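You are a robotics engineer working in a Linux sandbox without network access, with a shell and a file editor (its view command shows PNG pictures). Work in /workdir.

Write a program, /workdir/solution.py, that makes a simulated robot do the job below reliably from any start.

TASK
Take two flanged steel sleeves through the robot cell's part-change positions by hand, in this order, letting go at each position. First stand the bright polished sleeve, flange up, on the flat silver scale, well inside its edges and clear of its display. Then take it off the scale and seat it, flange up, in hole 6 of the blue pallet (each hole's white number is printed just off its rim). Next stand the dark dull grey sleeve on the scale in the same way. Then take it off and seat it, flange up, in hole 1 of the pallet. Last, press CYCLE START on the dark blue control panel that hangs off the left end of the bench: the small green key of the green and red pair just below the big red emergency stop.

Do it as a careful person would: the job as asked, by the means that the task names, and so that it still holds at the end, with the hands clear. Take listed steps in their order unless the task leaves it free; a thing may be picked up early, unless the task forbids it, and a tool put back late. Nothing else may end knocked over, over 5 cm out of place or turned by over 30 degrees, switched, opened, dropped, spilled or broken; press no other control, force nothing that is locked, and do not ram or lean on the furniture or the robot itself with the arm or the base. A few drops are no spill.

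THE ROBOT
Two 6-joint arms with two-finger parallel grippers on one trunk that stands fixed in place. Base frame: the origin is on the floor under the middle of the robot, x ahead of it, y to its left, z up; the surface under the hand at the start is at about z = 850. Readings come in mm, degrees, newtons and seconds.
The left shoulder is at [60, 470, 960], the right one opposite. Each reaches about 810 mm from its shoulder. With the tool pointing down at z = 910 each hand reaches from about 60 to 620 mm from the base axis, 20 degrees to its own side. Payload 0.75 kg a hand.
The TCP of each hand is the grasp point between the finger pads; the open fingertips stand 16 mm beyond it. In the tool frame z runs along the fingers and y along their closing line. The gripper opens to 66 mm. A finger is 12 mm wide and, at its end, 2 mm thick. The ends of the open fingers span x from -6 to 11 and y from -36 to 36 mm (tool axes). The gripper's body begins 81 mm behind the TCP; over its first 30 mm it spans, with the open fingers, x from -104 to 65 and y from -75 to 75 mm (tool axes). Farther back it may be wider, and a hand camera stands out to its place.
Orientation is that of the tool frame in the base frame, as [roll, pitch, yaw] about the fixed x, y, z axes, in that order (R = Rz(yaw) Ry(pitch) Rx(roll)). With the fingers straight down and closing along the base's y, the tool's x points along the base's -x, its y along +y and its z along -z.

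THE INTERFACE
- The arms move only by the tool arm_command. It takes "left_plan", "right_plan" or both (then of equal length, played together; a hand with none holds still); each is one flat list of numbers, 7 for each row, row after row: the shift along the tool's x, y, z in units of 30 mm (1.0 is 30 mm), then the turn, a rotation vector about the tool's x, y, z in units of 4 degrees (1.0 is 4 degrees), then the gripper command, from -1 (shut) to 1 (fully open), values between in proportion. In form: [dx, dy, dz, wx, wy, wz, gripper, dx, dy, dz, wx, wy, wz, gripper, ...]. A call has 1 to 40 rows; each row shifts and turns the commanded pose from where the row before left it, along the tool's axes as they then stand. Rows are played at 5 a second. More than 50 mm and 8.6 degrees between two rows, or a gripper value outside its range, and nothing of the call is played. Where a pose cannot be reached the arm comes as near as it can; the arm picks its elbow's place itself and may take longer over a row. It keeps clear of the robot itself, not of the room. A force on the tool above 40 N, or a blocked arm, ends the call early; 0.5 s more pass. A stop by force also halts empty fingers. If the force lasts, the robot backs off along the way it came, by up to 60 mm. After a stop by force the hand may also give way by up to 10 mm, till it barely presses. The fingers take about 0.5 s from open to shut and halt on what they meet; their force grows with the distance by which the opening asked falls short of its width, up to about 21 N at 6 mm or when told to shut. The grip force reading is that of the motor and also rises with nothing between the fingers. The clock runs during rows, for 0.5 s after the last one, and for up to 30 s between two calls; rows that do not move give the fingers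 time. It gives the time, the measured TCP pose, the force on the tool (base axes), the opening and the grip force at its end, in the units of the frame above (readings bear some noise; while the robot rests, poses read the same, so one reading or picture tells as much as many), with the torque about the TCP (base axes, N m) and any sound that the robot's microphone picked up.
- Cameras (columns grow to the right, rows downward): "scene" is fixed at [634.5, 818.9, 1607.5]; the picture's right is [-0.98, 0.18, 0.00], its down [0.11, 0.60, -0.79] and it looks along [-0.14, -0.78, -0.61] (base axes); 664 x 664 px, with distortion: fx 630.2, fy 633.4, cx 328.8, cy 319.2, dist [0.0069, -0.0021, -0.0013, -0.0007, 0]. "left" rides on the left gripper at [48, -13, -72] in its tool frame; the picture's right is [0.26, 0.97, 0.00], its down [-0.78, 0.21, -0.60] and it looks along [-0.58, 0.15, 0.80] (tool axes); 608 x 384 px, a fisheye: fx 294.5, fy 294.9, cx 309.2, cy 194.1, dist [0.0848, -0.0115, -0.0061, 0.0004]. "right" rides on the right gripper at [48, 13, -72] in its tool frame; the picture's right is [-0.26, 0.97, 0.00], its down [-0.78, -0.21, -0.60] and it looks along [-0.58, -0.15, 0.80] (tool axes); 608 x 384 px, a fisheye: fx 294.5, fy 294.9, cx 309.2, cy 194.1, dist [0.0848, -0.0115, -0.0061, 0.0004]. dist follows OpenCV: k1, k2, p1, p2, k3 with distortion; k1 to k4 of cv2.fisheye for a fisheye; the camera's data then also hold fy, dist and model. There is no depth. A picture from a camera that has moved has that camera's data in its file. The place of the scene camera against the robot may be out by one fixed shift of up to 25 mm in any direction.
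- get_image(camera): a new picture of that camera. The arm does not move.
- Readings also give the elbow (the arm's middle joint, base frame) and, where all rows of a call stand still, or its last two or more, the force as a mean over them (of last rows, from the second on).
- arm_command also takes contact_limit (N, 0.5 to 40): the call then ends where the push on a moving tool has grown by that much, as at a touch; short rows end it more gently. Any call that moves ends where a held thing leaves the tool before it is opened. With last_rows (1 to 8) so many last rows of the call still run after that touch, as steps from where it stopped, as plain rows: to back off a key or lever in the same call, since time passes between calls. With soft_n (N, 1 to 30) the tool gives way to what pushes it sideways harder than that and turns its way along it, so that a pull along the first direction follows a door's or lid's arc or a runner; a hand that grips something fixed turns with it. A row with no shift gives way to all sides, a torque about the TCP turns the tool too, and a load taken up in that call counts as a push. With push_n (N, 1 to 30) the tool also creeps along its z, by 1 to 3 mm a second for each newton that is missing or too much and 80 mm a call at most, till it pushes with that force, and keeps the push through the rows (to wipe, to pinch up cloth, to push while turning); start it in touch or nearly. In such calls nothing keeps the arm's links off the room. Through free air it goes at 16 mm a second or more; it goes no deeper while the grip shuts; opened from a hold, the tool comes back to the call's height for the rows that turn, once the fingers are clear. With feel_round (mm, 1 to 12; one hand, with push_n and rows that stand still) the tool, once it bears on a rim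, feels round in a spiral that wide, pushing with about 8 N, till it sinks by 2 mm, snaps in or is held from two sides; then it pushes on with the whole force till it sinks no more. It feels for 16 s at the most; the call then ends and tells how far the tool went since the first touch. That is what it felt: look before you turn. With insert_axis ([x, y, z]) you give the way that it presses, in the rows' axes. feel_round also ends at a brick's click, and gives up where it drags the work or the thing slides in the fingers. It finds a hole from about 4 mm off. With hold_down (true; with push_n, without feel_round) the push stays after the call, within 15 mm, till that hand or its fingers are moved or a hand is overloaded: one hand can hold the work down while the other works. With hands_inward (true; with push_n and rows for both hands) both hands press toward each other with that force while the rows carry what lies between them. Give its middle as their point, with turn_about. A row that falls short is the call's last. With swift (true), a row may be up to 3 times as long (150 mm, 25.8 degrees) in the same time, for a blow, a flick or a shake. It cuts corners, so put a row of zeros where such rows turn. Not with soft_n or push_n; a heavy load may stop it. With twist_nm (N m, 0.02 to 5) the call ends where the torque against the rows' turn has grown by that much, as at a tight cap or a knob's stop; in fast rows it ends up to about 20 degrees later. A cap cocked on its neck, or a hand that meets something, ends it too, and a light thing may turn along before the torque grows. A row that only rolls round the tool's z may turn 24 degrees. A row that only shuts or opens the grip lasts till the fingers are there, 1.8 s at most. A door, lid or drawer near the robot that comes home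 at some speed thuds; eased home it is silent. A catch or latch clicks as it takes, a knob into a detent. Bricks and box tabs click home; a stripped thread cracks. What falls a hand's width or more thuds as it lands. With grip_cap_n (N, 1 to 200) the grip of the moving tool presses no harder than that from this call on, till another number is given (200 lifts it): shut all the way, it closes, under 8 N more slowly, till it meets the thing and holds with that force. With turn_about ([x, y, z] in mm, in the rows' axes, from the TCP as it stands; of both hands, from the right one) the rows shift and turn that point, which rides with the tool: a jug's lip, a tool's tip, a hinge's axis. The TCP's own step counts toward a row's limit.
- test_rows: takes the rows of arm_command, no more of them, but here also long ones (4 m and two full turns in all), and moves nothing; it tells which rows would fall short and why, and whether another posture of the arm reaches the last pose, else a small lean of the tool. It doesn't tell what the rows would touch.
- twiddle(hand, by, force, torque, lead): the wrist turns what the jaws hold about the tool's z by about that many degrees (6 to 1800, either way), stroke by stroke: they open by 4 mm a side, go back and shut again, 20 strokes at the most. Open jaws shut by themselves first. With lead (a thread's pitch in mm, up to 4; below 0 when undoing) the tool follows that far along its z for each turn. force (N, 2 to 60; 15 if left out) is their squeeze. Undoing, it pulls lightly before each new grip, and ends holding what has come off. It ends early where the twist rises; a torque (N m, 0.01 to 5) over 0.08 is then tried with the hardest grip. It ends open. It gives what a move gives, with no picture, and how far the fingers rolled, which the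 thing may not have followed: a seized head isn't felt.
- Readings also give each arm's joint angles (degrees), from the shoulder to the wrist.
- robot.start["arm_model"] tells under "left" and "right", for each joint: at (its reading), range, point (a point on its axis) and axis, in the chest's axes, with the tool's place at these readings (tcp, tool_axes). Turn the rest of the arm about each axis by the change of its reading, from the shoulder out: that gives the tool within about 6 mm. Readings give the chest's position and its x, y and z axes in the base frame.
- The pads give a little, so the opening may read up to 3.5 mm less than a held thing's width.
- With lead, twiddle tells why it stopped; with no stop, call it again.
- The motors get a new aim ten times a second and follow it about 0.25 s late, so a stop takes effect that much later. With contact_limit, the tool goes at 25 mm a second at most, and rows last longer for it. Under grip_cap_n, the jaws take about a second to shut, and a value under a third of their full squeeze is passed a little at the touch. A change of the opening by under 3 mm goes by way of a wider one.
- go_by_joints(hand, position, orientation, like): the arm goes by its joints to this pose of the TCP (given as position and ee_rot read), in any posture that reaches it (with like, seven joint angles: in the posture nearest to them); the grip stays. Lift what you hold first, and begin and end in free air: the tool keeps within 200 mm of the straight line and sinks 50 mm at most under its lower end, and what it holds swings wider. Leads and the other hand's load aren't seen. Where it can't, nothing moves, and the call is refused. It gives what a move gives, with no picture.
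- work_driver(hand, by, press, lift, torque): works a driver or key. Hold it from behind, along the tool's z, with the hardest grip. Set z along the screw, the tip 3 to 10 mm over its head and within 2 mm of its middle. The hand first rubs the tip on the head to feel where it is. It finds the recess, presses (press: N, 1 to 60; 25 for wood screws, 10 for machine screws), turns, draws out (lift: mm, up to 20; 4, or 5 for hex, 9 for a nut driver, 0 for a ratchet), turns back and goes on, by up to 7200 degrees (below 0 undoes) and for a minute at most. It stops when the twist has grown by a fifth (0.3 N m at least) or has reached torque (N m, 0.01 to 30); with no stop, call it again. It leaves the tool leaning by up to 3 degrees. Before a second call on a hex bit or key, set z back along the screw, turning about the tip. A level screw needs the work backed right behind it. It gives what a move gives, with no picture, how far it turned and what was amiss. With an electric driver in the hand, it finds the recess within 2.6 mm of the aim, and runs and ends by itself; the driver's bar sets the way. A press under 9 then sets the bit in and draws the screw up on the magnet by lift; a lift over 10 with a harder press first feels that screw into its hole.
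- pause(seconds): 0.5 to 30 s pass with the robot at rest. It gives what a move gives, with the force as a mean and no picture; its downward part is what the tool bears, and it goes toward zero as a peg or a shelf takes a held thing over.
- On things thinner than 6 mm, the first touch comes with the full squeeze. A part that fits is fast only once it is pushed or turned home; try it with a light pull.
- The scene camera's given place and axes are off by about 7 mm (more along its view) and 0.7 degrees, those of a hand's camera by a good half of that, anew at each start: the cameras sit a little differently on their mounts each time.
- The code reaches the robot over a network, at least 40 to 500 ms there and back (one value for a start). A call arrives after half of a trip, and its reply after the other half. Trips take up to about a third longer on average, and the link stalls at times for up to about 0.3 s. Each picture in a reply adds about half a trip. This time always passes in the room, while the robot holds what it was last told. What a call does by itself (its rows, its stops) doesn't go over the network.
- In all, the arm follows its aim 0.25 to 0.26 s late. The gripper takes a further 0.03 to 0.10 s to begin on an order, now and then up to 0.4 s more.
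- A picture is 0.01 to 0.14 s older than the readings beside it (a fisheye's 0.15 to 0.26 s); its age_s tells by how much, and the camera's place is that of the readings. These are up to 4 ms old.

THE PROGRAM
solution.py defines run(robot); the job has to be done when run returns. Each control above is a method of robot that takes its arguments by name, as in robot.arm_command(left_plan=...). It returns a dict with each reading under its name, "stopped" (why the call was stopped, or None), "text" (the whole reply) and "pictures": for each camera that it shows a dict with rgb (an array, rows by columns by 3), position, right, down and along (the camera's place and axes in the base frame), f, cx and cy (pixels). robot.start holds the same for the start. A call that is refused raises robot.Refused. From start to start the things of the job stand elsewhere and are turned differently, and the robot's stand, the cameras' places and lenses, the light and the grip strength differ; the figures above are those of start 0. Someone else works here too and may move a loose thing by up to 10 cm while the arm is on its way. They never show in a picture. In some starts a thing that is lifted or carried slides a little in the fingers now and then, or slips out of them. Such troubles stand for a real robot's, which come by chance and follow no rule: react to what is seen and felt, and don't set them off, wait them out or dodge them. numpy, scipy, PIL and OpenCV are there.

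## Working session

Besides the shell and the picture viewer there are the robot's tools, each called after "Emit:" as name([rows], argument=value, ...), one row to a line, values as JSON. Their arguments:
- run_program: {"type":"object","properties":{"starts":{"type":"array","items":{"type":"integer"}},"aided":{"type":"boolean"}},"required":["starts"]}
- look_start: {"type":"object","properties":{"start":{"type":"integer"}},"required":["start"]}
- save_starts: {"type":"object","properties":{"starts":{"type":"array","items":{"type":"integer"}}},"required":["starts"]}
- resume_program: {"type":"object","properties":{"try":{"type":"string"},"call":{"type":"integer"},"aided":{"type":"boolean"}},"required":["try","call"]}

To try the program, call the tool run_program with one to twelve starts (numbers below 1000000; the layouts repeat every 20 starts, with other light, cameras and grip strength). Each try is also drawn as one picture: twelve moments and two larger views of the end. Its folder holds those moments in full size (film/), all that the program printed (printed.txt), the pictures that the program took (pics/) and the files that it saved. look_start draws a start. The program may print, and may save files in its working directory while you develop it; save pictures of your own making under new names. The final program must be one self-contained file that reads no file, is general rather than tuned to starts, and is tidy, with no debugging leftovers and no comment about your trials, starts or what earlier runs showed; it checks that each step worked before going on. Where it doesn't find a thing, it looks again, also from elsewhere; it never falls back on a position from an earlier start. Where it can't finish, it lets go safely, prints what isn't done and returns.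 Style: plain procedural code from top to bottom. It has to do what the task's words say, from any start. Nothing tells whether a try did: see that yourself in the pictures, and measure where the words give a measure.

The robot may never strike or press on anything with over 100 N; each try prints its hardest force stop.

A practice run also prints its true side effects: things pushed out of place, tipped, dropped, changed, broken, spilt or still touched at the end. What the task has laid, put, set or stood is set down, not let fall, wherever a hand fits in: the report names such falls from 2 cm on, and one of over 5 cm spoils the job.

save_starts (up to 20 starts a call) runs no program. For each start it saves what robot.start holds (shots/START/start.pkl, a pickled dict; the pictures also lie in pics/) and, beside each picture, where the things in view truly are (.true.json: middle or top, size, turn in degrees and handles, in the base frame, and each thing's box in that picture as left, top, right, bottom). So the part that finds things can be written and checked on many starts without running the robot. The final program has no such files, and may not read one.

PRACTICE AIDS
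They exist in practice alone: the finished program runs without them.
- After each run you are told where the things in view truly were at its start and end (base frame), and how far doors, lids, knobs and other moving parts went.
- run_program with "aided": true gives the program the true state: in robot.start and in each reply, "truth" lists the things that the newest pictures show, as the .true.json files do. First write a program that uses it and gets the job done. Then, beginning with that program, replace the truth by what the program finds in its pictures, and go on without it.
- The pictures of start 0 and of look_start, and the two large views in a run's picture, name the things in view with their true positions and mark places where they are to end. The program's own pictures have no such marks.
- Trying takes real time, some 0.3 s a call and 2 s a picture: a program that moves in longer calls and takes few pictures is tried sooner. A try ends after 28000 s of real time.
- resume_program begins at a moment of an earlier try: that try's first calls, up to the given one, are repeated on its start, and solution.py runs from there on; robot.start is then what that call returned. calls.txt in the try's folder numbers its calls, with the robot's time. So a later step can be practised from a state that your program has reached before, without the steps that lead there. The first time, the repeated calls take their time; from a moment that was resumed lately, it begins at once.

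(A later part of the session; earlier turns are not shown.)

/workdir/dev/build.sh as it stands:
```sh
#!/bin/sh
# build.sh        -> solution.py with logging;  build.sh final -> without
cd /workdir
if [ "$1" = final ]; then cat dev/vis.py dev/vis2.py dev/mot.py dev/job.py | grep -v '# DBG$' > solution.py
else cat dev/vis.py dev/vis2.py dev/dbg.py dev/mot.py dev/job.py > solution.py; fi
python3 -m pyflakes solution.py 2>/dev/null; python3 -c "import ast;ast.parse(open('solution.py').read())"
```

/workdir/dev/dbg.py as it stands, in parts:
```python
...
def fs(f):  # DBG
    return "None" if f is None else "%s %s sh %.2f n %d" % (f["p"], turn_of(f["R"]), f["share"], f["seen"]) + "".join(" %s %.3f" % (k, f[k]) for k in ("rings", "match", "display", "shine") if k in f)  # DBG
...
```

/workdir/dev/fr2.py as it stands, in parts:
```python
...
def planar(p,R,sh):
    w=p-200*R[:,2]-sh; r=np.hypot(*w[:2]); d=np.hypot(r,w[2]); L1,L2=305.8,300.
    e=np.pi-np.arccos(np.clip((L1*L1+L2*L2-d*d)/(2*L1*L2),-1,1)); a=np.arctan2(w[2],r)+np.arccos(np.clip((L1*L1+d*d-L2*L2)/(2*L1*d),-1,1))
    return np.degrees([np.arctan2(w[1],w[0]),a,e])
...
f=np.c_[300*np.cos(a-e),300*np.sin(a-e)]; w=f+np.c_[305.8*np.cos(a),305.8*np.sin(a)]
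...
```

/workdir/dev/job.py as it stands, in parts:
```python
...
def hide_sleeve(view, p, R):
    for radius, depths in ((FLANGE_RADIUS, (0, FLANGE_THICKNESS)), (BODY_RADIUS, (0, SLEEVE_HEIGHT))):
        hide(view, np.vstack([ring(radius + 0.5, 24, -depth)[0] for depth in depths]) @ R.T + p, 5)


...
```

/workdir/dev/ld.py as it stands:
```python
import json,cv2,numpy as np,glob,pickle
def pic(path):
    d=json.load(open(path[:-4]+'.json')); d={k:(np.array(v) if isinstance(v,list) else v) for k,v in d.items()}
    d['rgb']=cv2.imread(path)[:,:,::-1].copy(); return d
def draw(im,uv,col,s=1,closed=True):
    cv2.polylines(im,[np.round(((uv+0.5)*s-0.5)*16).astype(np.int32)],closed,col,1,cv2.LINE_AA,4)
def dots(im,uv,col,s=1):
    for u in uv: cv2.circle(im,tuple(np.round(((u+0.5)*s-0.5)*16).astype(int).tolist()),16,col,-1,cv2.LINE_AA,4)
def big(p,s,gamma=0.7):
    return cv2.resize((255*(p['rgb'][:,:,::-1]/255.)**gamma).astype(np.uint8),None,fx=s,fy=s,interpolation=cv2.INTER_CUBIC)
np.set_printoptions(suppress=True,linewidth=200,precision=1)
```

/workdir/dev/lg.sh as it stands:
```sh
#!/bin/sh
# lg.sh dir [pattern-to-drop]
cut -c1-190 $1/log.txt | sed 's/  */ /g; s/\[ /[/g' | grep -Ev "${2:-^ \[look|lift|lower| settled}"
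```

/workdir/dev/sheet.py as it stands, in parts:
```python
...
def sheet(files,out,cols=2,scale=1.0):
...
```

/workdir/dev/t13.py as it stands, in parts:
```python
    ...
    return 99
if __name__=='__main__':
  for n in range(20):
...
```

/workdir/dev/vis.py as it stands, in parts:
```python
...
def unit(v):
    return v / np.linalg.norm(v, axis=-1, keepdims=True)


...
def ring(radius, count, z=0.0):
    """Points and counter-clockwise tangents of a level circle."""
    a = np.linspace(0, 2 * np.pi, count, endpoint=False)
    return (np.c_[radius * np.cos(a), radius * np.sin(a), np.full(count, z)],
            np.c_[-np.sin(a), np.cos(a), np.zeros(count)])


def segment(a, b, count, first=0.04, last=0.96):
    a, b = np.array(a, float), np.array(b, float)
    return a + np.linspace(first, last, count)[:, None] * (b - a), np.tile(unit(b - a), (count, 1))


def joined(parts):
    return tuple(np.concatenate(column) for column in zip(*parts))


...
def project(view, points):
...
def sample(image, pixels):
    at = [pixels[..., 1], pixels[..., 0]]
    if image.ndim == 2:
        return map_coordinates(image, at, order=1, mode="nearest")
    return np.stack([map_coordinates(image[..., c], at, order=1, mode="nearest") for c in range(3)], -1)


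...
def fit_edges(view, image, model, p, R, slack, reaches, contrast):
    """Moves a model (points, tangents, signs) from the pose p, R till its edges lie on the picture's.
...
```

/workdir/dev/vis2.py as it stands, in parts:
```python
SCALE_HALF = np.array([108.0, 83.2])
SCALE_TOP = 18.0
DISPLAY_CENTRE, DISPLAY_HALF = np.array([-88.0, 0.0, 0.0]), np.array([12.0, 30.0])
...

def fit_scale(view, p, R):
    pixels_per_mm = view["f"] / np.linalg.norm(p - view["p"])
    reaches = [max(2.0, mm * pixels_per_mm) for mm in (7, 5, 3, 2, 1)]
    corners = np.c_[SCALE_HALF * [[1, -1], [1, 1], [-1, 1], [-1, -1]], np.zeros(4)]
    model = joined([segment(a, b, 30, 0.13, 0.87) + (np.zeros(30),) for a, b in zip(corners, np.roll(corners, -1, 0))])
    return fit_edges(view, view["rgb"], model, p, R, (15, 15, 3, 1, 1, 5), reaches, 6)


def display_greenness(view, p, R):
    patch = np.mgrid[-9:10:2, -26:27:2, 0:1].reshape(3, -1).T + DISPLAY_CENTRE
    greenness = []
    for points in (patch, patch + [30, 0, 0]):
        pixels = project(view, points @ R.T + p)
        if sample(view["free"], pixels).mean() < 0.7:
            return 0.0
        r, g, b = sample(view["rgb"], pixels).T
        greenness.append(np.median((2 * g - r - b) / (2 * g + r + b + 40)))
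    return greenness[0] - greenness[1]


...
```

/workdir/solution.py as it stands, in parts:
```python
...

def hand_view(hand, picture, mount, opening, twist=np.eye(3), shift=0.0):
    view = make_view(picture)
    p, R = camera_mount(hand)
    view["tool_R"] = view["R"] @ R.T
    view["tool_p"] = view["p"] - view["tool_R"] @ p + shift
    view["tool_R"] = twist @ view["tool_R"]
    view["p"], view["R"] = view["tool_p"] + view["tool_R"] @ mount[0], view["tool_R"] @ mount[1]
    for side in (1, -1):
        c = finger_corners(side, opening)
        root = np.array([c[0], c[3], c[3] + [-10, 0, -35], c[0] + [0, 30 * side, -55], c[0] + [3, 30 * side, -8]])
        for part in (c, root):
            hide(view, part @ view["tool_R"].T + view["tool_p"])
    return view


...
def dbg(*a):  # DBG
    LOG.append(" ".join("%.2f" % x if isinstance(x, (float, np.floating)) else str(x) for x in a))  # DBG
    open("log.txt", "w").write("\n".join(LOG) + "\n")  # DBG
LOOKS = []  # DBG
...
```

View /workdir/dev/z.png

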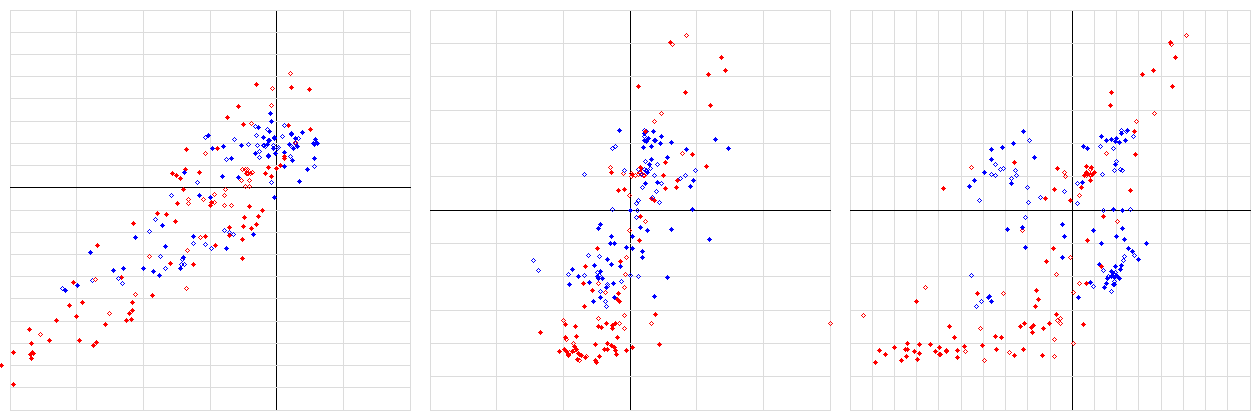

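```bash
cd /workdir
cat > dev/fr3.py <<'E'
import pickle,sys,numpy as np
from scipy.optimize import least_squares
np.set_printoptions(suppress=True,precision=2,linewidth=200)
exec(open('dev/fr2.py').read().split('rows=[]')[0])
m=pickle.load(open('shots/0/start.pkl','rb'))['arm_model']['left']; P=np.array(m['point'])
a0=np.degrees(np.arctan2(P[3,2],P[3,0]-60)); f0=np.degrees(np.arctan2(P[5,2]-P[3,2],P[5,0]-P[3,0]))
for d in sys.argv[1:]:
  for hand in ('left','right'):
    R=[]
    for c in pickle.load(open(d+'/calls.pkl','rb')):
        if c['stopped'] or c['hand']!=hand: continue
        sh=np.array([60,470 if hand=='left' else -470,960.]); q=np.array(c['q']); qc=planar(c['aim'],c['aim_R'],sh)
        a=a0-(q[1]+19.28); e=a0-f0+q[3]-90.81; o=np.array([np.cos(np.radians(qc[0])),np.sin(np.radians(qc[0]))])
        R.append([c['held'],a,e,qc[1]-a,e-qc[2],c['F'][:2]@o,c['F'][2]])
    R=np.array(R,float)
    if len(R)<30: continue
    a,e=np.radians(R[:,1]),np.radians(R[:,2]); f=.3*np.c_[np.cos(a-e),np.sin(a-e)]; w=f+.3058*np.c_[np.cos(a),np.sin(a)]
    J=np.stack([np.c_[-w[:,1],w[:,0]],np.c_[-f[:,1],f[:,0]]],1)
    def pred(x):
        t=np.c_[-x[0]*R[:,3]+x[1]*w[:,0]/.5+x[5],-x[2]*R[:,4]+x[3]]
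        return np.einsum('nji,nj->ni',J,np.linalg.solve(J@J.transpose(0,2,1)+x[4]**2*np.eye(2),t[...,None])[...,0])
    s=least_squares(lambda x:(pred(x)-R[:,5:]).ravel(),[2.6,1,5,0,.05,0],loss='soft_l1'); print(d,hand,len(R),s.x,'rms',np.std(pred(s.x)-R[:,5:],0))
    for held in (0,1):
        for lo,hi in ((0,50),(50,80),(80,180)):
            k=(R[:,0]==held)&(R[:,2]>=lo)&(R[:,2]<hi)
            if k.sum()>3: print('   held',held,'elbow',lo,hi,k.sum(),'u2',np.percentile(R[k,3],[0,25,75,100]),'u4',np.percentile(R[k,4],[0,25,75,100]))
E
python3 dev/fr3.py runs/007_start{0,8}; dev/lg.sh runs/007_start0 xxx | grep -E -A22 'place scale' | grep -E 'lower|settled' | head -12 | cut -c1-110
```

```text
runs/007_start0 left 77 [ 2.7 10.2  5.6 -1.9  0.1 -7.6] rms [8.7 3.7]
   held 0 elbow 0 50 13 u2 [-0.1  0.5  2.4  3.2] u4 [-1.4 -0.9 -0.1  0.6]
   held 0 elbow 50 80 18 u2 [-0.2  0.1  0.7  2.3] u4 [-0.8 -0.3  0.3  0.8]
   held 0 elbow 80 180 4 u2 [-0.3 -0.3  0.3  1.7] u4 [-0.4 -0.3  0.3  0.3]
   held 1 elbow 0 50 31 u2 [0.2 0.5 3.1 4.5] u4 [-1.4 -0.7  0.3  1. ]
   held 1 elbow 50 80 11 u2 [1.2 2.2 3.7 3.7] u4 [-0.1  0.2  0.5  0.6]
runs/007_start0 right 42 [ 3.   4.6  5.5  0.2  0.1 -2.1] rms [4.1 2.4]
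   held 0 elbow 50 80 9 u2 [-0.   0.6  1.7  2.4] u4 [-0.4 -0.3  0.4  0.5]
   held 0 elbow 80 180 5 u2 [-0.3 -0.3 -0.2 -0.2] u4 [-0.2 -0.2 -0.1  0.4]
   held 1 elbow 50 80 19 u2 [-0.2  0.4  0.5  1.1] u4 [-0.8 -0.2  0.   0.9]
   held 1 elbow 80 180 8 u2 [-0.3  0.6  1.8  2.5] u4 [-0.2  0.6  0.9  1. ]
runs/007_start8 left 36 [ 3.3  7.8  7.2  1.  -0.2 -4.4] rms [8.1 4.2]
   held 0 elbow 50 80 5 u2 [-0.4 -0.3  0.3  1.8] u4 [-0.2  0.1  0.5  0.9]
   held 0 elbow 80 180 6 u2 [-0.3 -0.2  1.7  2. ] u4 [-0.3 -0.2  0.3  0.6]
   held 1 elbow 50 80 4 u2 [2.6 2.7 2.8 3. ] u4 [0.8 0.8 1.  1.1]
   held 1 elbow 80 180 18 u2 [-0.5 -0.1  0.9  3. ] u4 [-0.6 -0.1  0.8  1.4]
runs/007_start8 right 38 [ 3.4  5.6  4.  -0.3 -0.1 -2.2] rms [12.6  3.8]
   held 0 elbow 0 50 22 u2 [-0.1  0.2  1.2  3.2] u4 [-1.  -0.2  0.5  1.5]
   held 0 elbow 50 80 5 u2 [-0.6  1.   1.4  1.4] u4 [-0.8 -0.7 -0.1  0.4]
   held 1 elbow 0 50 10 u2 [0.9 1.1 3.3 5.1] u4 [-0.8  0.1  0.2  1. ]
 settled 2 [1.6 0.4 1.7] lag [-1.6 1.4 -20.8]
 lower [1.6 0.4 -10.3] lag [-1.6 1.4 -20.8] [-9.7 18.1 -7.6] 56.30
 lower [0.4 0.2 -10.7] lag [-1.4 1.4 -16.4] [0.8 -3.5 0.7] 56.30
 lower [-0.2 0.8 -9.7] lag [-1. 0.6 -13.4] [1.3 -5. 1.9] 56.30
 lower [0.3 -0.1 -3.1] lag [-1.4 1. -16. ] [2.8 -7.3 2.7] 56.30
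 lower [-0.2 0.5 -2.3] lag [-1.1 0.5 -12.8] [0.7 -4.8 2.5] 56.30
 lower [-0.7 0.4 1.9] lag [-0.5 0.3 -13. ] [4.5 -8.8 3.3] 56.30
 lower [-1.4 1.7 1.9] lag [0.6 -1.3 -9. ] [9.9 -20.7 7.9] 56.20
 lower [-1. 0.8 2.2] lag [1. -1.4 -5.3] [11.5 -22.8 8.5] 56.20
 lower [-1. 0.9 2.2] lag [1.6 -2. -1.3] [10.3 -20.8 10.5] 56.20
 lower [-0.9 1. 2.3] lag [2.1 -2.7 2.6] [9.1 -19.2 11. ] 56.20
 lower [-0.9 1. 2.4] lag [2.7 -3.3 6.5] [9.1 -17.7 12.4] 56.20
```

```bash
cd /workdir && dev/lg.sh runs/007_start8 xxx | tail -7 | cut -c1-150; dev/lg.sh runs/007_start9 | cut -c1-140 | tail -17; cat > dev/rv.py <<'E'
import sys,glob,pickle; sys.path.insert(0,'/workdir/dev')
from ld import *; from sheet import sheet
def load(path='/workdir/solution.py'):
    g={}; exec(open(path).read().replace('open("log.txt", "w")','open("/dev/null", "w")'),g); return g
def looks(d):
    L=pickle.load(open(d+'/looks.pkl','rb')); F=[f for f in sorted(glob.glob(d+'/pics/*.png')) if 'scene' not in f and '000_' not in f]
    assert len(L)==len(F),(len(L),len(F)); return list(zip(L,F))
def view(g,d,n):
    l,f=looks(d)[n]; v=g['hand_view'](l['hand'],pic(f),l['mount'],l['opening'],l['twist'],l['shift']); v['file']=f; v['held']=l['held']; return v
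if __name__=='__main__':
    sheet([looks(a.split(':')[0])[int(a.split(':')[1])][1] for a in sys.argv[1:]],'/workdir/dev/z.png',2)
E
python3 dev/rv.py runs/007_start9:-1 runs/007_start8:-1
```

```text
 lift [3.2 8. 30.3] lag [0.8 -4.1 -51.4] [9.9 20.2 -10.9] 56.70
 lift [4. 9.3 28.2] lag [1.3 -3. -57.3] [11.9 27.5 -11.5] 56.70
STOPPED stopped in row 3 (right hand): the force on the tool passed its limit at 40 N (the reading [322.4 130.5 922.9] [6.1 12.2 1.1]
carried [416.2 -249. 943.5] lag [-2.6 1.5 -11.4] 56.50
 [look 18 right]
 held [413.5 -253.3 942.1] [2.7 -0.4 -32.6] sh 0.24 n 219 tool [3.8 -2.7 -0.9]
 held [425.3 -253.2 938.6] [1.3 -0.7 -33.1] sh 0.24 n 214 tool [-3. -9.1 7.1]
twist right [-3.3 -2.2 2.6] shift [0. 0. 0.]
pallet left [333.4 76.5 882.5] [-2.3 -0.4 -2.2] sh 0.82 n 266
twist left [2.3 0.4 2.1] shift [0.8 14.8 1.7]
 flange [489.5 112. 906. ] [-1.5 -2.4 -0.1] sh 0.73 n 238 rings 0.739 shine -0.458
 flange [373.2 179.9 924. ] [-2.6 -1. 0. ] sh 0.81 n 233 rings 0.732 shine 0.032
 flange [488.4 116.9 916. ] [-1. 1.2 -0.1] sh 0.71 n 234 rings 0.823 shine -0.339
 flange [378.1 179.3 922.8] [-1.1 0.3 -0.1] sh 0.69 n 224 rings 0.789 shine -0.021
 flange [488.7 114.3 913.4] [-0.7 -0.9 -0. ] sh 0.79 n 236 rings 0.779 shine -0.465
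contrast -0.81
PLAN polished [378.1 179.3 922.8] 1 -> 57.44 left 27.00 scale [355.4 -96.8 934.9]
 sight [380. 183. 923.9] [0.3 -1.4 0.2] sh 0.86 n 237 off [2. 3.7 1.1]
 sight [379.3 184.4 923.8] [0.2 0.2 -0.3] sh 0.93 n 236 off [1.6 1.9 0.4]
grasp off [1.2 -0.6 0.7] True
opening 56.00
carried [355.7 -94.1 969.2] lag [0.1 1.5 -12.8] 56.00
 held [354.8 -91. 970.1] [1. 0.4 -20.7] sh 0.95 n 216 tool [2.1 0.5 -3. ]
 place scale [350.3 -123.1 876.6] [0.5 -0.1 -2. ] sh 0.56 n 34 off [-2. 6.8 3.7]
```

View /workdir/dev/z.png

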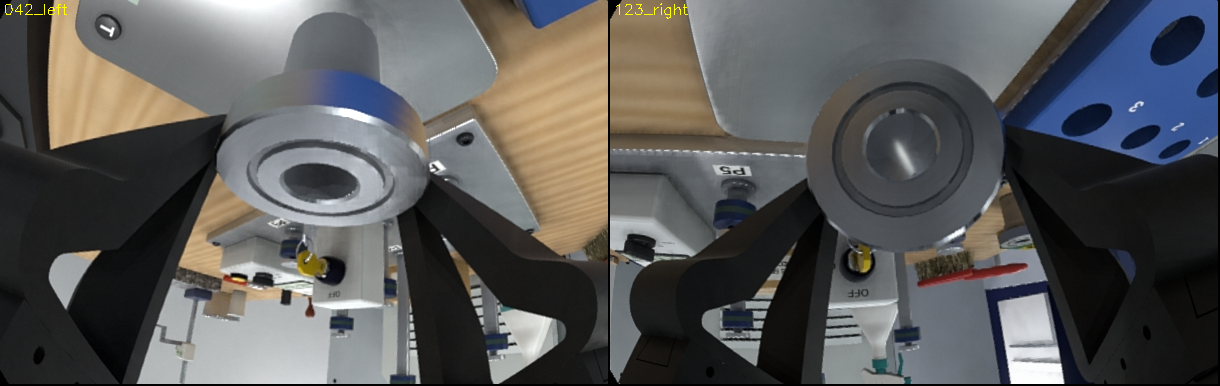

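```bash
cd /workdir && dev/lg.sh runs/007_start8 xxx | tail -24 | head -19 | cut -c1-130; python3 -c "
import pickle,numpy as np
np.set_printoptions(suppress=True,precision=1)
for c in pickle.load(open('runs/007_start8/calls.pkl','rb'))[-8:]: print(c['t'],np.array(c['q']),c['p'],c['aim'],c['F'],bool(c['stopped']))"; tail -4 runs/007_start8/calls.txt | cut -c1-250
```

```text
PLAN polished [322.5 140. 910.4] bench -> 68.00 right 33.00 scale [417. -252.1 932.1]
 [look 16 right]
 sight [324. 138. 907.3] [-0.2 0.4 -0.3] sh 0.77 n 236 off [1.5 -2. -3. ]
 settled 2 [-0.3 0.2 0.1] lag [1.4 -2.2 -3.9]
 [look 17 right]
 sight [326.2 137.8 906.8] [-0. -0. 0.3] sh 0.92 n 237 off [1.6 -0.6 -0.8]
 settled 3 [-0.1 -1. 0.2] lag [0.7 -1.7 -8.1]
grasp off [0.7 -0.3 -0.7] True
opening 56.70
 lift [0. 0. 51.4] lag [0.9 -0.6 -8.5] [3.1 8.6 4.6] 56.70
 lift [0.7 1.8 51.4] lag [0.2 -2.4 -16.5] [-8. -14.3 -4.6] 56.70
 lift [0.9 2. 45. ] lag [-0.6 -4.1 -18.1] [-13.8 -31.4 -8.4] 56.70
 lift [0.7 1.8 37.7] lag [-1.1 -5.5 -18.8] [-13.4 -31.2 -9. ] 56.70
 lift [-0.5 -0.4 28.3] lag [-0.2 -4.2 -17.4] [-15.5 -33.5 -10. ] 56.70
 lift [0.3 1.4 28. ] lag [0.1 -4.1 -25.1] [-3.4 -10.5 -8.2] 56.70
 lift [1.5 3.8 28.9] lag [0. -4.4 -34. ] [-6.8 -15.9 -11.6] 56.70
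 lift [1.8 5.1 29.4] lag [0.8 -3.5 -42.5] [6. 13.1 -8. ] 56.70
 lift [3.2 8. 30.3] lag [0.8 -4.1 -51.4] [9.9 20.2 -10.9] 56.70
 lift [4. 9.3 28.2] lag [1.3 -3. -57.3] [11.9 27.5 -11.5] 56.70
199.9 [66.3 50.1  0.  41.2  0.3 59.   4.3] [327.6 141.6 926.6] [327.8 145.8 944. ] [-15.5 -33.5 -10. ] False
201.3 [66.3 50.1  0.  40.9  0.3 59.9  4.3] [326.8 139.8 926.9] [326.7 143.9 952. ] [ -3.4 -10.5  -8.2] False
202.6 [66.3 50.1  0.  40.8  0.3 60.8  4.3] [325.6 137.4 926. ] [325.6 141.8 960. ] [ -6.8 -15.9 -11.6] False
204.0 [66.3 50.1  0.  40.8  0.3 61.3  4.3] [325.3 136.1 925.5] [324.5 139.6 968. ] [ 6.  13.1 -8. ] False
205.4 [66.3 50.   0.  40.8  0.3 62.3  4.3] [323.9 133.2 924.6] [323.1 137.3 976. ] [  9.9  20.2 -10.9] False
207.0 [66.3 50.   0.  40.4  0.2 63.3  4.3] [323.1 131.9 926.7] [321.8 134.9 984. ] [ 11.9  27.5 -11.5] False
208.2 [66.4 49.9  0.  41.1  0.2 63.   4.3] [322.4 130.5 922.9] [320.6 132.3 992. ] [ 6.1 12.2  1.1] True
215.8 [ 31.2   0.    0.  117.9   2.5  33.9  -0.4] [ 416.2 -249.   943.5] [ 418.8 -250.5  954.9] [15.1 10.4 -4.9] False
95 207.0 s arm_command
96 208.2 s arm_command
97 215.8 s arm_command
98 216.0 s get_image
```

```bash
cd /workdir && python3 - <<'E'
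s=open('dev/vis2.py').read()
a=s.index('def fit_scale('); b=s.index('def display_greenness(')
s=s[:a]+'''def scale_model():
    corners = np.c_[SCALE_HALF * [[1, -1], [1, 1], [-1, 1], [-1, -1]], np.zeros(4)]
    parts = []
    for a, b in zip(corners, np.roll(corners, -1, 0)):
        along = SCALE_CORNER * unit(b - a)
        parts.append(segment(a + along, b - along, 45, 0, 1))
        points, tangents = ring(SCALE_CORNER, 28)
        keep = (points[:, :2] * a[:2] > 1).all(1)
        parts.append((points[keep] + a - SCALE_CORNER * np.sign(a), tangents[keep]))
    points, tangents = joined(parts)
    return points, tangents, np.zeros(len(points))


def fit_scale(view, p, R, spread=0.0):
    pixels_per_mm = view["f"] / max(np.linalg.norm(p - view["p"]), 150)
    reaches = [max(2.0, mm * pixels_per_mm) for mm in (7, 5, 3, 2, 1)]
    shifts = np.unique(np.mgrid[-1:2, -1:2, 0:1].reshape(3, -1).T * spread, axis=0)
    fits = [fit_edges(view, view["rgb"], scale_model(), p + shift, R, (15, 15, 3, 1.5, 1.5, 4), reaches, 6) for shift in shifts]
    return max(fits, key=lambda f: f["share"] * f["seen"])


'''+s[b:]
s=s.replace('SCALE_TOP = 18.0','SCALE_TOP, SCALE_CORNER = 18.0, 16.0')
open('dev/vis2.py','w').write(s)
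E
dev/build.sh; cat > dev/t17.py <<'E'
from rv import *
g=load(); globals().update({k:v for k,v in g.items() if not k.startswith('__')})
out=[]
for d,n,p in (('runs/007_start9',-1,[352.3,-129.9,872.9]),('runs/007_start8',-1,[400,-254,868.])):
    v=view(g,d,n)
    if d.endswith('9'): hide_sleeve(v,v['tool_p']+v['tool_R']@v['held'][0],v['tool_R']@v['held'][1])
    f=fit_scale(v,np.array(p),np.eye(3),8); print(fs(f))
    im=big(pic(v['file']),1); u=project(v,scale_model()[0]@f['R'].T+f['p']); dots(im,u[sample(v['free'],u)>.5],(0,0,255)); out.append(im[:200])
sheet(out,'dev/z.png',1,2)
E
python3 dev/t17.py;  dev/lg.sh runs/007_start8 | grep -A3 -m2 'PLAN polished \[32' | head -5 | cut -c1-130
```

```text
[ 343.9 -126.   870.4] [-0.4  0.4  0.5] sh 0.85 n 66
[ 387.6 -251.1  874.5] [ 2.2  0.  -0.6] sh 0.65 n 99
PLAN polished [321. 140. 909.2] bench -> 68.00 right 33.00 scale [417.4 -252.4 932.3]
 sight [324.1 137.5 907.5] [-0.5 0.4 -0. ] sh 0.77 n 237 off [3.1 -2.4 -1.7]
 sight [325.9 137.9 907.4] [0.2 -0.1 -0. ] sh 0.92 n 236 off [1.1 -0.5 -0.5]
grasp off [-2.6 -1. -2.9] False
--
```

View /workdir/dev/z.png

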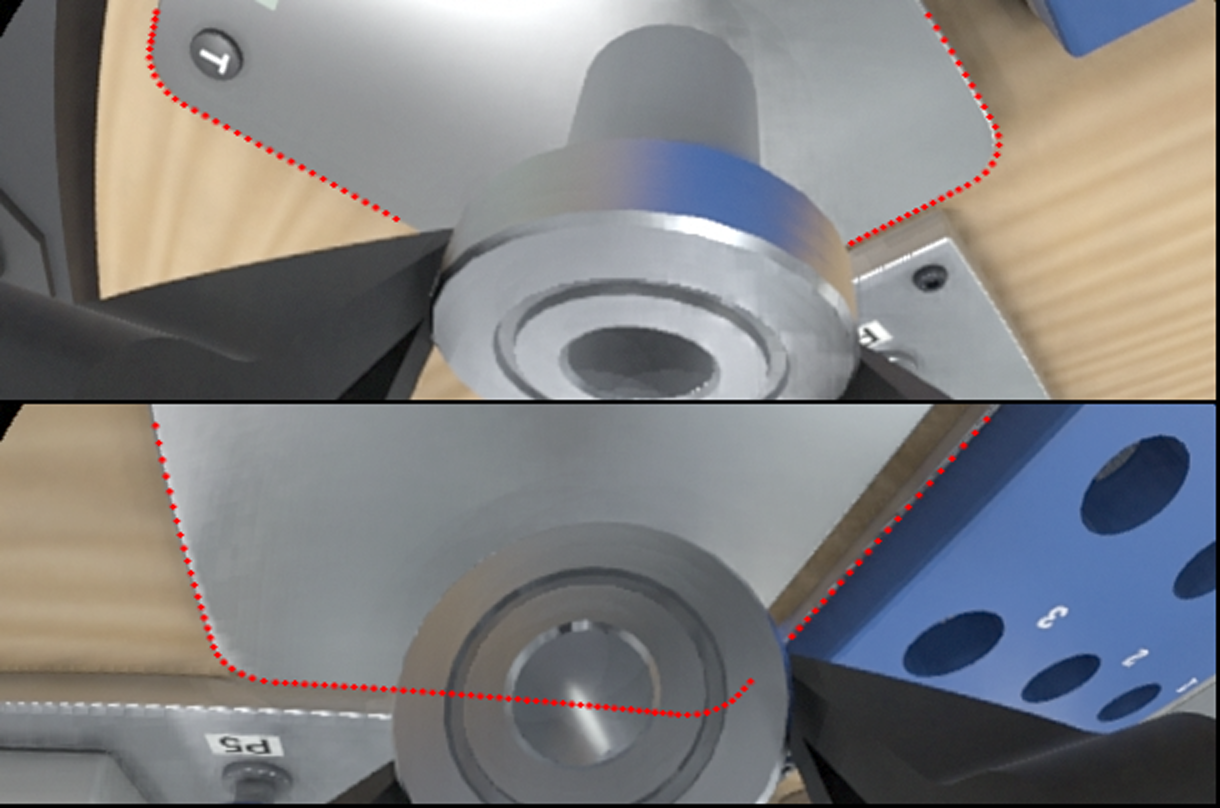

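```bash
cd /workdir; wc -l dev/*.py; cat dev/build.sh; cat dev/mot.py
```

```text
   24 dev/dbg.py
   41 dev/exp1.py
   23 dev/exp2.py
   72 dev/fing.py
   74 dev/fing2.py
   12 dev/fr.py
   30 dev/fr2.py
   26 dev/fr3.py
   36 dev/geo.py
  465 dev/job.py
   13 dev/kin.py
   11 dev/ld.py
    5 dev/mont.py
  178 dev/mot.py
   11 dev/rv.py
   15 dev/sheet.py
   13 dev/t1.py
    9 dev/t10.py
   43 dev/t11.py
   12 dev/t12.py
   24 dev/t13.py
   22 dev/t14.py
   19 dev/t15.py
   20 dev/t16.py
    9 dev/t17.py
   15 dev/t2.py
   11 dev/t3.py
   11 dev/t4.py
   51 dev/t5.py
   11 dev/t6.py
   22 dev/t7.py
   13 dev/t8.py
   20 dev/t9.py
   12 dev/tr.py
  366 dev/vis.py
  121 dev/vis2.py
 1860 total
#!/bin/sh
# build.sh        -> solution.py with logging;  build.sh final -> without
cd /workdir
if [ "$1" = final ]; then cat dev/vis.py dev/vis2.py dev/mot.py dev/job.py | grep -v '# DBG$' > solution.py
else cat dev/vis.py dev/vis2.py dev/dbg.py dev/mot.py dev/job.py > solution.py; fi
python3 -m pyflakes solution.py 2>/dev/null; python3 -c "import ast;ast.parse(open('solution.py').read())"


WRIST_TO_TCP = 200.0
ARM_LIMIT, EASY_REACH = 586.0, 575.0
GRASP_POINT = np.array([3.0, 0.0, 2.0])
LEVEL = np.array([1.0, 1.0, 0.0])


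class Unfinished(Exception):
    pass


def tool_axes(heading, tilt):
    """The fingers lean from straight down by tilt toward heading, and close on a level line."""
    return turn([0, 0, heading]) @ turn([0, -tilt, 0]) @ np.diag([-1.0, 1.0, -1.0])


def heading_of(v):
    return np.degrees(np.arctan2(v[1], v[0]))


def righting(axis):
    """The smallest turn that makes axis point up."""
    normal = np.cross(axis, UP)
    return turn(np.degrees(np.arctan2(np.linalg.norm(normal), axis[2])) * unit(normal + 1e-12))


def take_readings(arm, reply):
    hand = arm["hand"]
    arm["p"] = np.array(reply[hand + "_position"], float) + arm["shift"]
    arm["R"] = arm["twist"] @ Rotation.from_euler("xyz", reply[hand + "_ee_rot"], degrees=True).as_matrix()
    arm["opening"] = reply[hand + "_grip_width"]
    arm["force"] = np.array(reply[hand + "_wrist_force"], float)


def make_arm(robot, hand):
    """twist and shift turn the motors' readings into the pose that the camera shows; aim is the commanded pose."""
    start = robot.start
    arm = dict(robot=robot, hand=hand, twist=np.eye(3), shift=np.zeros(3), grip=1.0, held=None, parked=True,
               shoulder=np.add(start["arm_model"][hand]["point"][1], start["chest position"]))
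    take_readings(arm, start)
    arm["aim_p"], arm["aim_R"] = arm["p"], arm["R"]
    arm["mount"] = calibrate_camera(hand, start["pictures"][hand])
    return arm


def wrist_of(arm, p, motor_R):
    return p - WRIST_TO_TCP * motor_R[:, 2] - arm["shoulder"]


def within_reach(arm, p, motor_R):
    """The nearest place to p, at its height, that leaves the elbow a little bent."""
    wrist = wrist_of(arm, p, motor_R)
    excess = np.hypot(*wrist[:2]) - np.sqrt(max(ARM_LIMIT ** 2 - wrist[2] ** 2, 1.0))
    return p - max(excess, 0.0) * unit(wrist * LEVEL)


def facing(arm, p, R):
    """R turned about the vertical so that the wrist need not bend sideways to hold it at p."""
    outward = unit((p - arm["shoulder"]) * LEVEL)
    sideways = arm["twist"] @ np.cross(UP, outward)
    R = turn((heading_of(sideways) - heading_of(R[:, 1])) * UP) @ R
    lean, off = R[:, 2] @ outward, R[:, 2] @ sideways
    return turn(-np.degrees(off * lean / (lean ** 2 + 0.03)) * UP) @ R


def leaning(arm, p, tilt):
    return facing(arm, p, tool_axes(0, tilt))


def tilt_to_reach(arm, p):
    """How far the fingers have to lean outward for the tool to get to p."""
    tilts = np.arange(0.0, 76.0)
    wrist = wrist_of(arm, p, np.zeros((3, 3)))
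    outward = unit(wrist * LEVEL)
    fingers = np.outer(np.sin(np.radians(tilts)), outward) - np.outer(np.cos(np.radians(tilts)), UP)
    reached = np.linalg.norm(wrist - WRIST_TO_TCP * fingers @ arm["twist"], axis=1) < EASY_REACH
    return tilts[reached.argmax()] if reached.any() else np.inf


def steer(arm, poses, speed, still=1, **options):
    """Leads the commanded pose through the poses, at most speed mm a row. Tells what stopped it, if anything."""
    rows, p, R = [], arm["aim_p"], arm["aim_R"]
    for goal_p, goal_R in poses:
        from_p, from_R, swing = p, R, turn_of(R.T @ goal_R)
        count = int(np.ceil(1.3 * max(np.linalg.norm(goal_p - p) / speed, np.linalg.norm(swing) / min(5, speed / 3), 0.1)))
        for t in np.linspace(0, 1, count + 1)[1:]:
            t -= 0.6 * np.sin(2 * np.pi * t) / (2 * np.pi)
            next_R = from_R @ turn(t * swing)
            next_p = within_reach(arm, from_p + t * (goal_p - from_p), next_R)
            rows.append([*(R.T @ (next_p - p) / 30), *(turn_of(R.T @ next_R) / 4), arm["grip"]])
            p, R = next_p, next_R
    rows += [[0, 0, 0, 0, 0, 0, arm["grip"]]] * still
    for first in range(0, len(rows), 40):
        plan = [float(value) for row in rows[first:first + 40] for value in row]
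        reply = arm["robot"].arm_command(**{arm["hand"] + "_plan": plan}, **options)
        take_readings(arm, reply)
        dbg_call(arm, reply, p, R)  # DBG
        if reply["stopped"]:
            dbg("STOPPED", reply["stopped"][:90], arm["p"], arm["force"])  # DBG
            arm["aim_p"], arm["aim_R"] = arm["p"], arm["twist"].T @ arm["R"]
            return reply["stopped"]
    arm["aim_p"], arm["aim_R"] = p, R
    return None


def travel(arm, poses, speed=25.0):
    """A move through free air; the aim lies above the poses by as much as the arm sags."""
    arm["parked"] = False
    return steer(arm, [(p + 9 * UP, arm["twist"].T @ R) for p, R in poses], speed)


def nudge(arm, shift, swing=(0, 0, 0), speed=6.0, **options):
    goal_R = arm["twist"].T @ turn(swing) @ arm["twist"] @ arm["aim_R"]
    return steer(arm, [(arm["aim_p"] + shift, goal_R)], speed, **options)


def settle(arm, p, R, level=0.8, height=1.5, angle=0.8, tries=8):
    """Corrects the aim till the readings are at the pose. Tells whether they got there."""
    for attempt in range(tries + 1):
        shift, swing = p - arm["p"], turn_of(R @ arm["R"].T)
        if np.hypot(*shift[:2]) < level and abs(shift[2]) < height and np.linalg.norm(swing) < angle:
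            dbg("   settled", attempt, shift, "lag", arm["p"] - arm["aim_p"])  # DBG
            return True
        if attempt == tries or nudge(arm, shift, swing):
            dbg("   NOT settled", shift, swing, "lag", arm["p"] - arm["aim_p"])  # DBG
            return False


def go_over(arm, p, R):
    """Takes the empty hand to a pose, crossing the bench high enough to pass over what stands on it."""
    height = max(p[2], BENCH_Z + 150)
    rise = [(arm["p"] * LEVEL + height * UP, arm["R"])] if arm["p"][2] < height - 20 else []
    if np.linalg.norm((p - arm["p"]) * LEVEL) < 60:
        return travel(arm, [(p, R)])
    return travel(arm, rise + [(p * LEVEL + height * UP, R), (p, R)])


def park(arm):
    if not arm["parked"]:
        go_over(arm, arm["shoulder"] + [240, 0, 190], tool_axes(0, 0))
        arm["parked"] = True


def set_grip(arm, value):
    arm["grip"] = value
    return steer(arm, [], 1.0, still=3)


def look(arm):
    hand = arm["hand"]
    picture = arm["robot"].get_image(camera=hand)["pictures"][hand]
    dbg_look(arm)  # DBG
    return hand_view(hand, picture, arm["mount"], arm["opening"], arm["twist"], arm["shift"])


def look_at(arm, p, distance, tilt=10.0):
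    """A picture with p between the fingers, about distance mm beyond them."""
    for tilt in np.arange(tilt, 60, 5):
        R = leaning(arm, p, tilt)
        place = p - R @ [-0.15 * distance, 0, distance]
        if tilt_to_reach(arm, place) <= tilt:
            break
    go_over(arm, place, R)
    return look(arm)


def correct_twist(arm, view, correction, fits):
    """Turns the arm's idea of its tool, and with it the view and what was found in it."""
    arm["twist"], arm["R"] = correction @ arm["twist"], correction @ arm["R"]
    view["tool_R"] = correction @ view["tool_R"]
    for pose in [view] + fits:
        pose["p"], pose["R"] = view["tool_p"] + correction @ (pose["p"] - view["tool_p"]), correction @ pose["R"]


def correct_shift(arm, shift):
    for key in ("shift", "p", "aim_p", "shoulder"):
        arm[key] = arm[key] + shift
```

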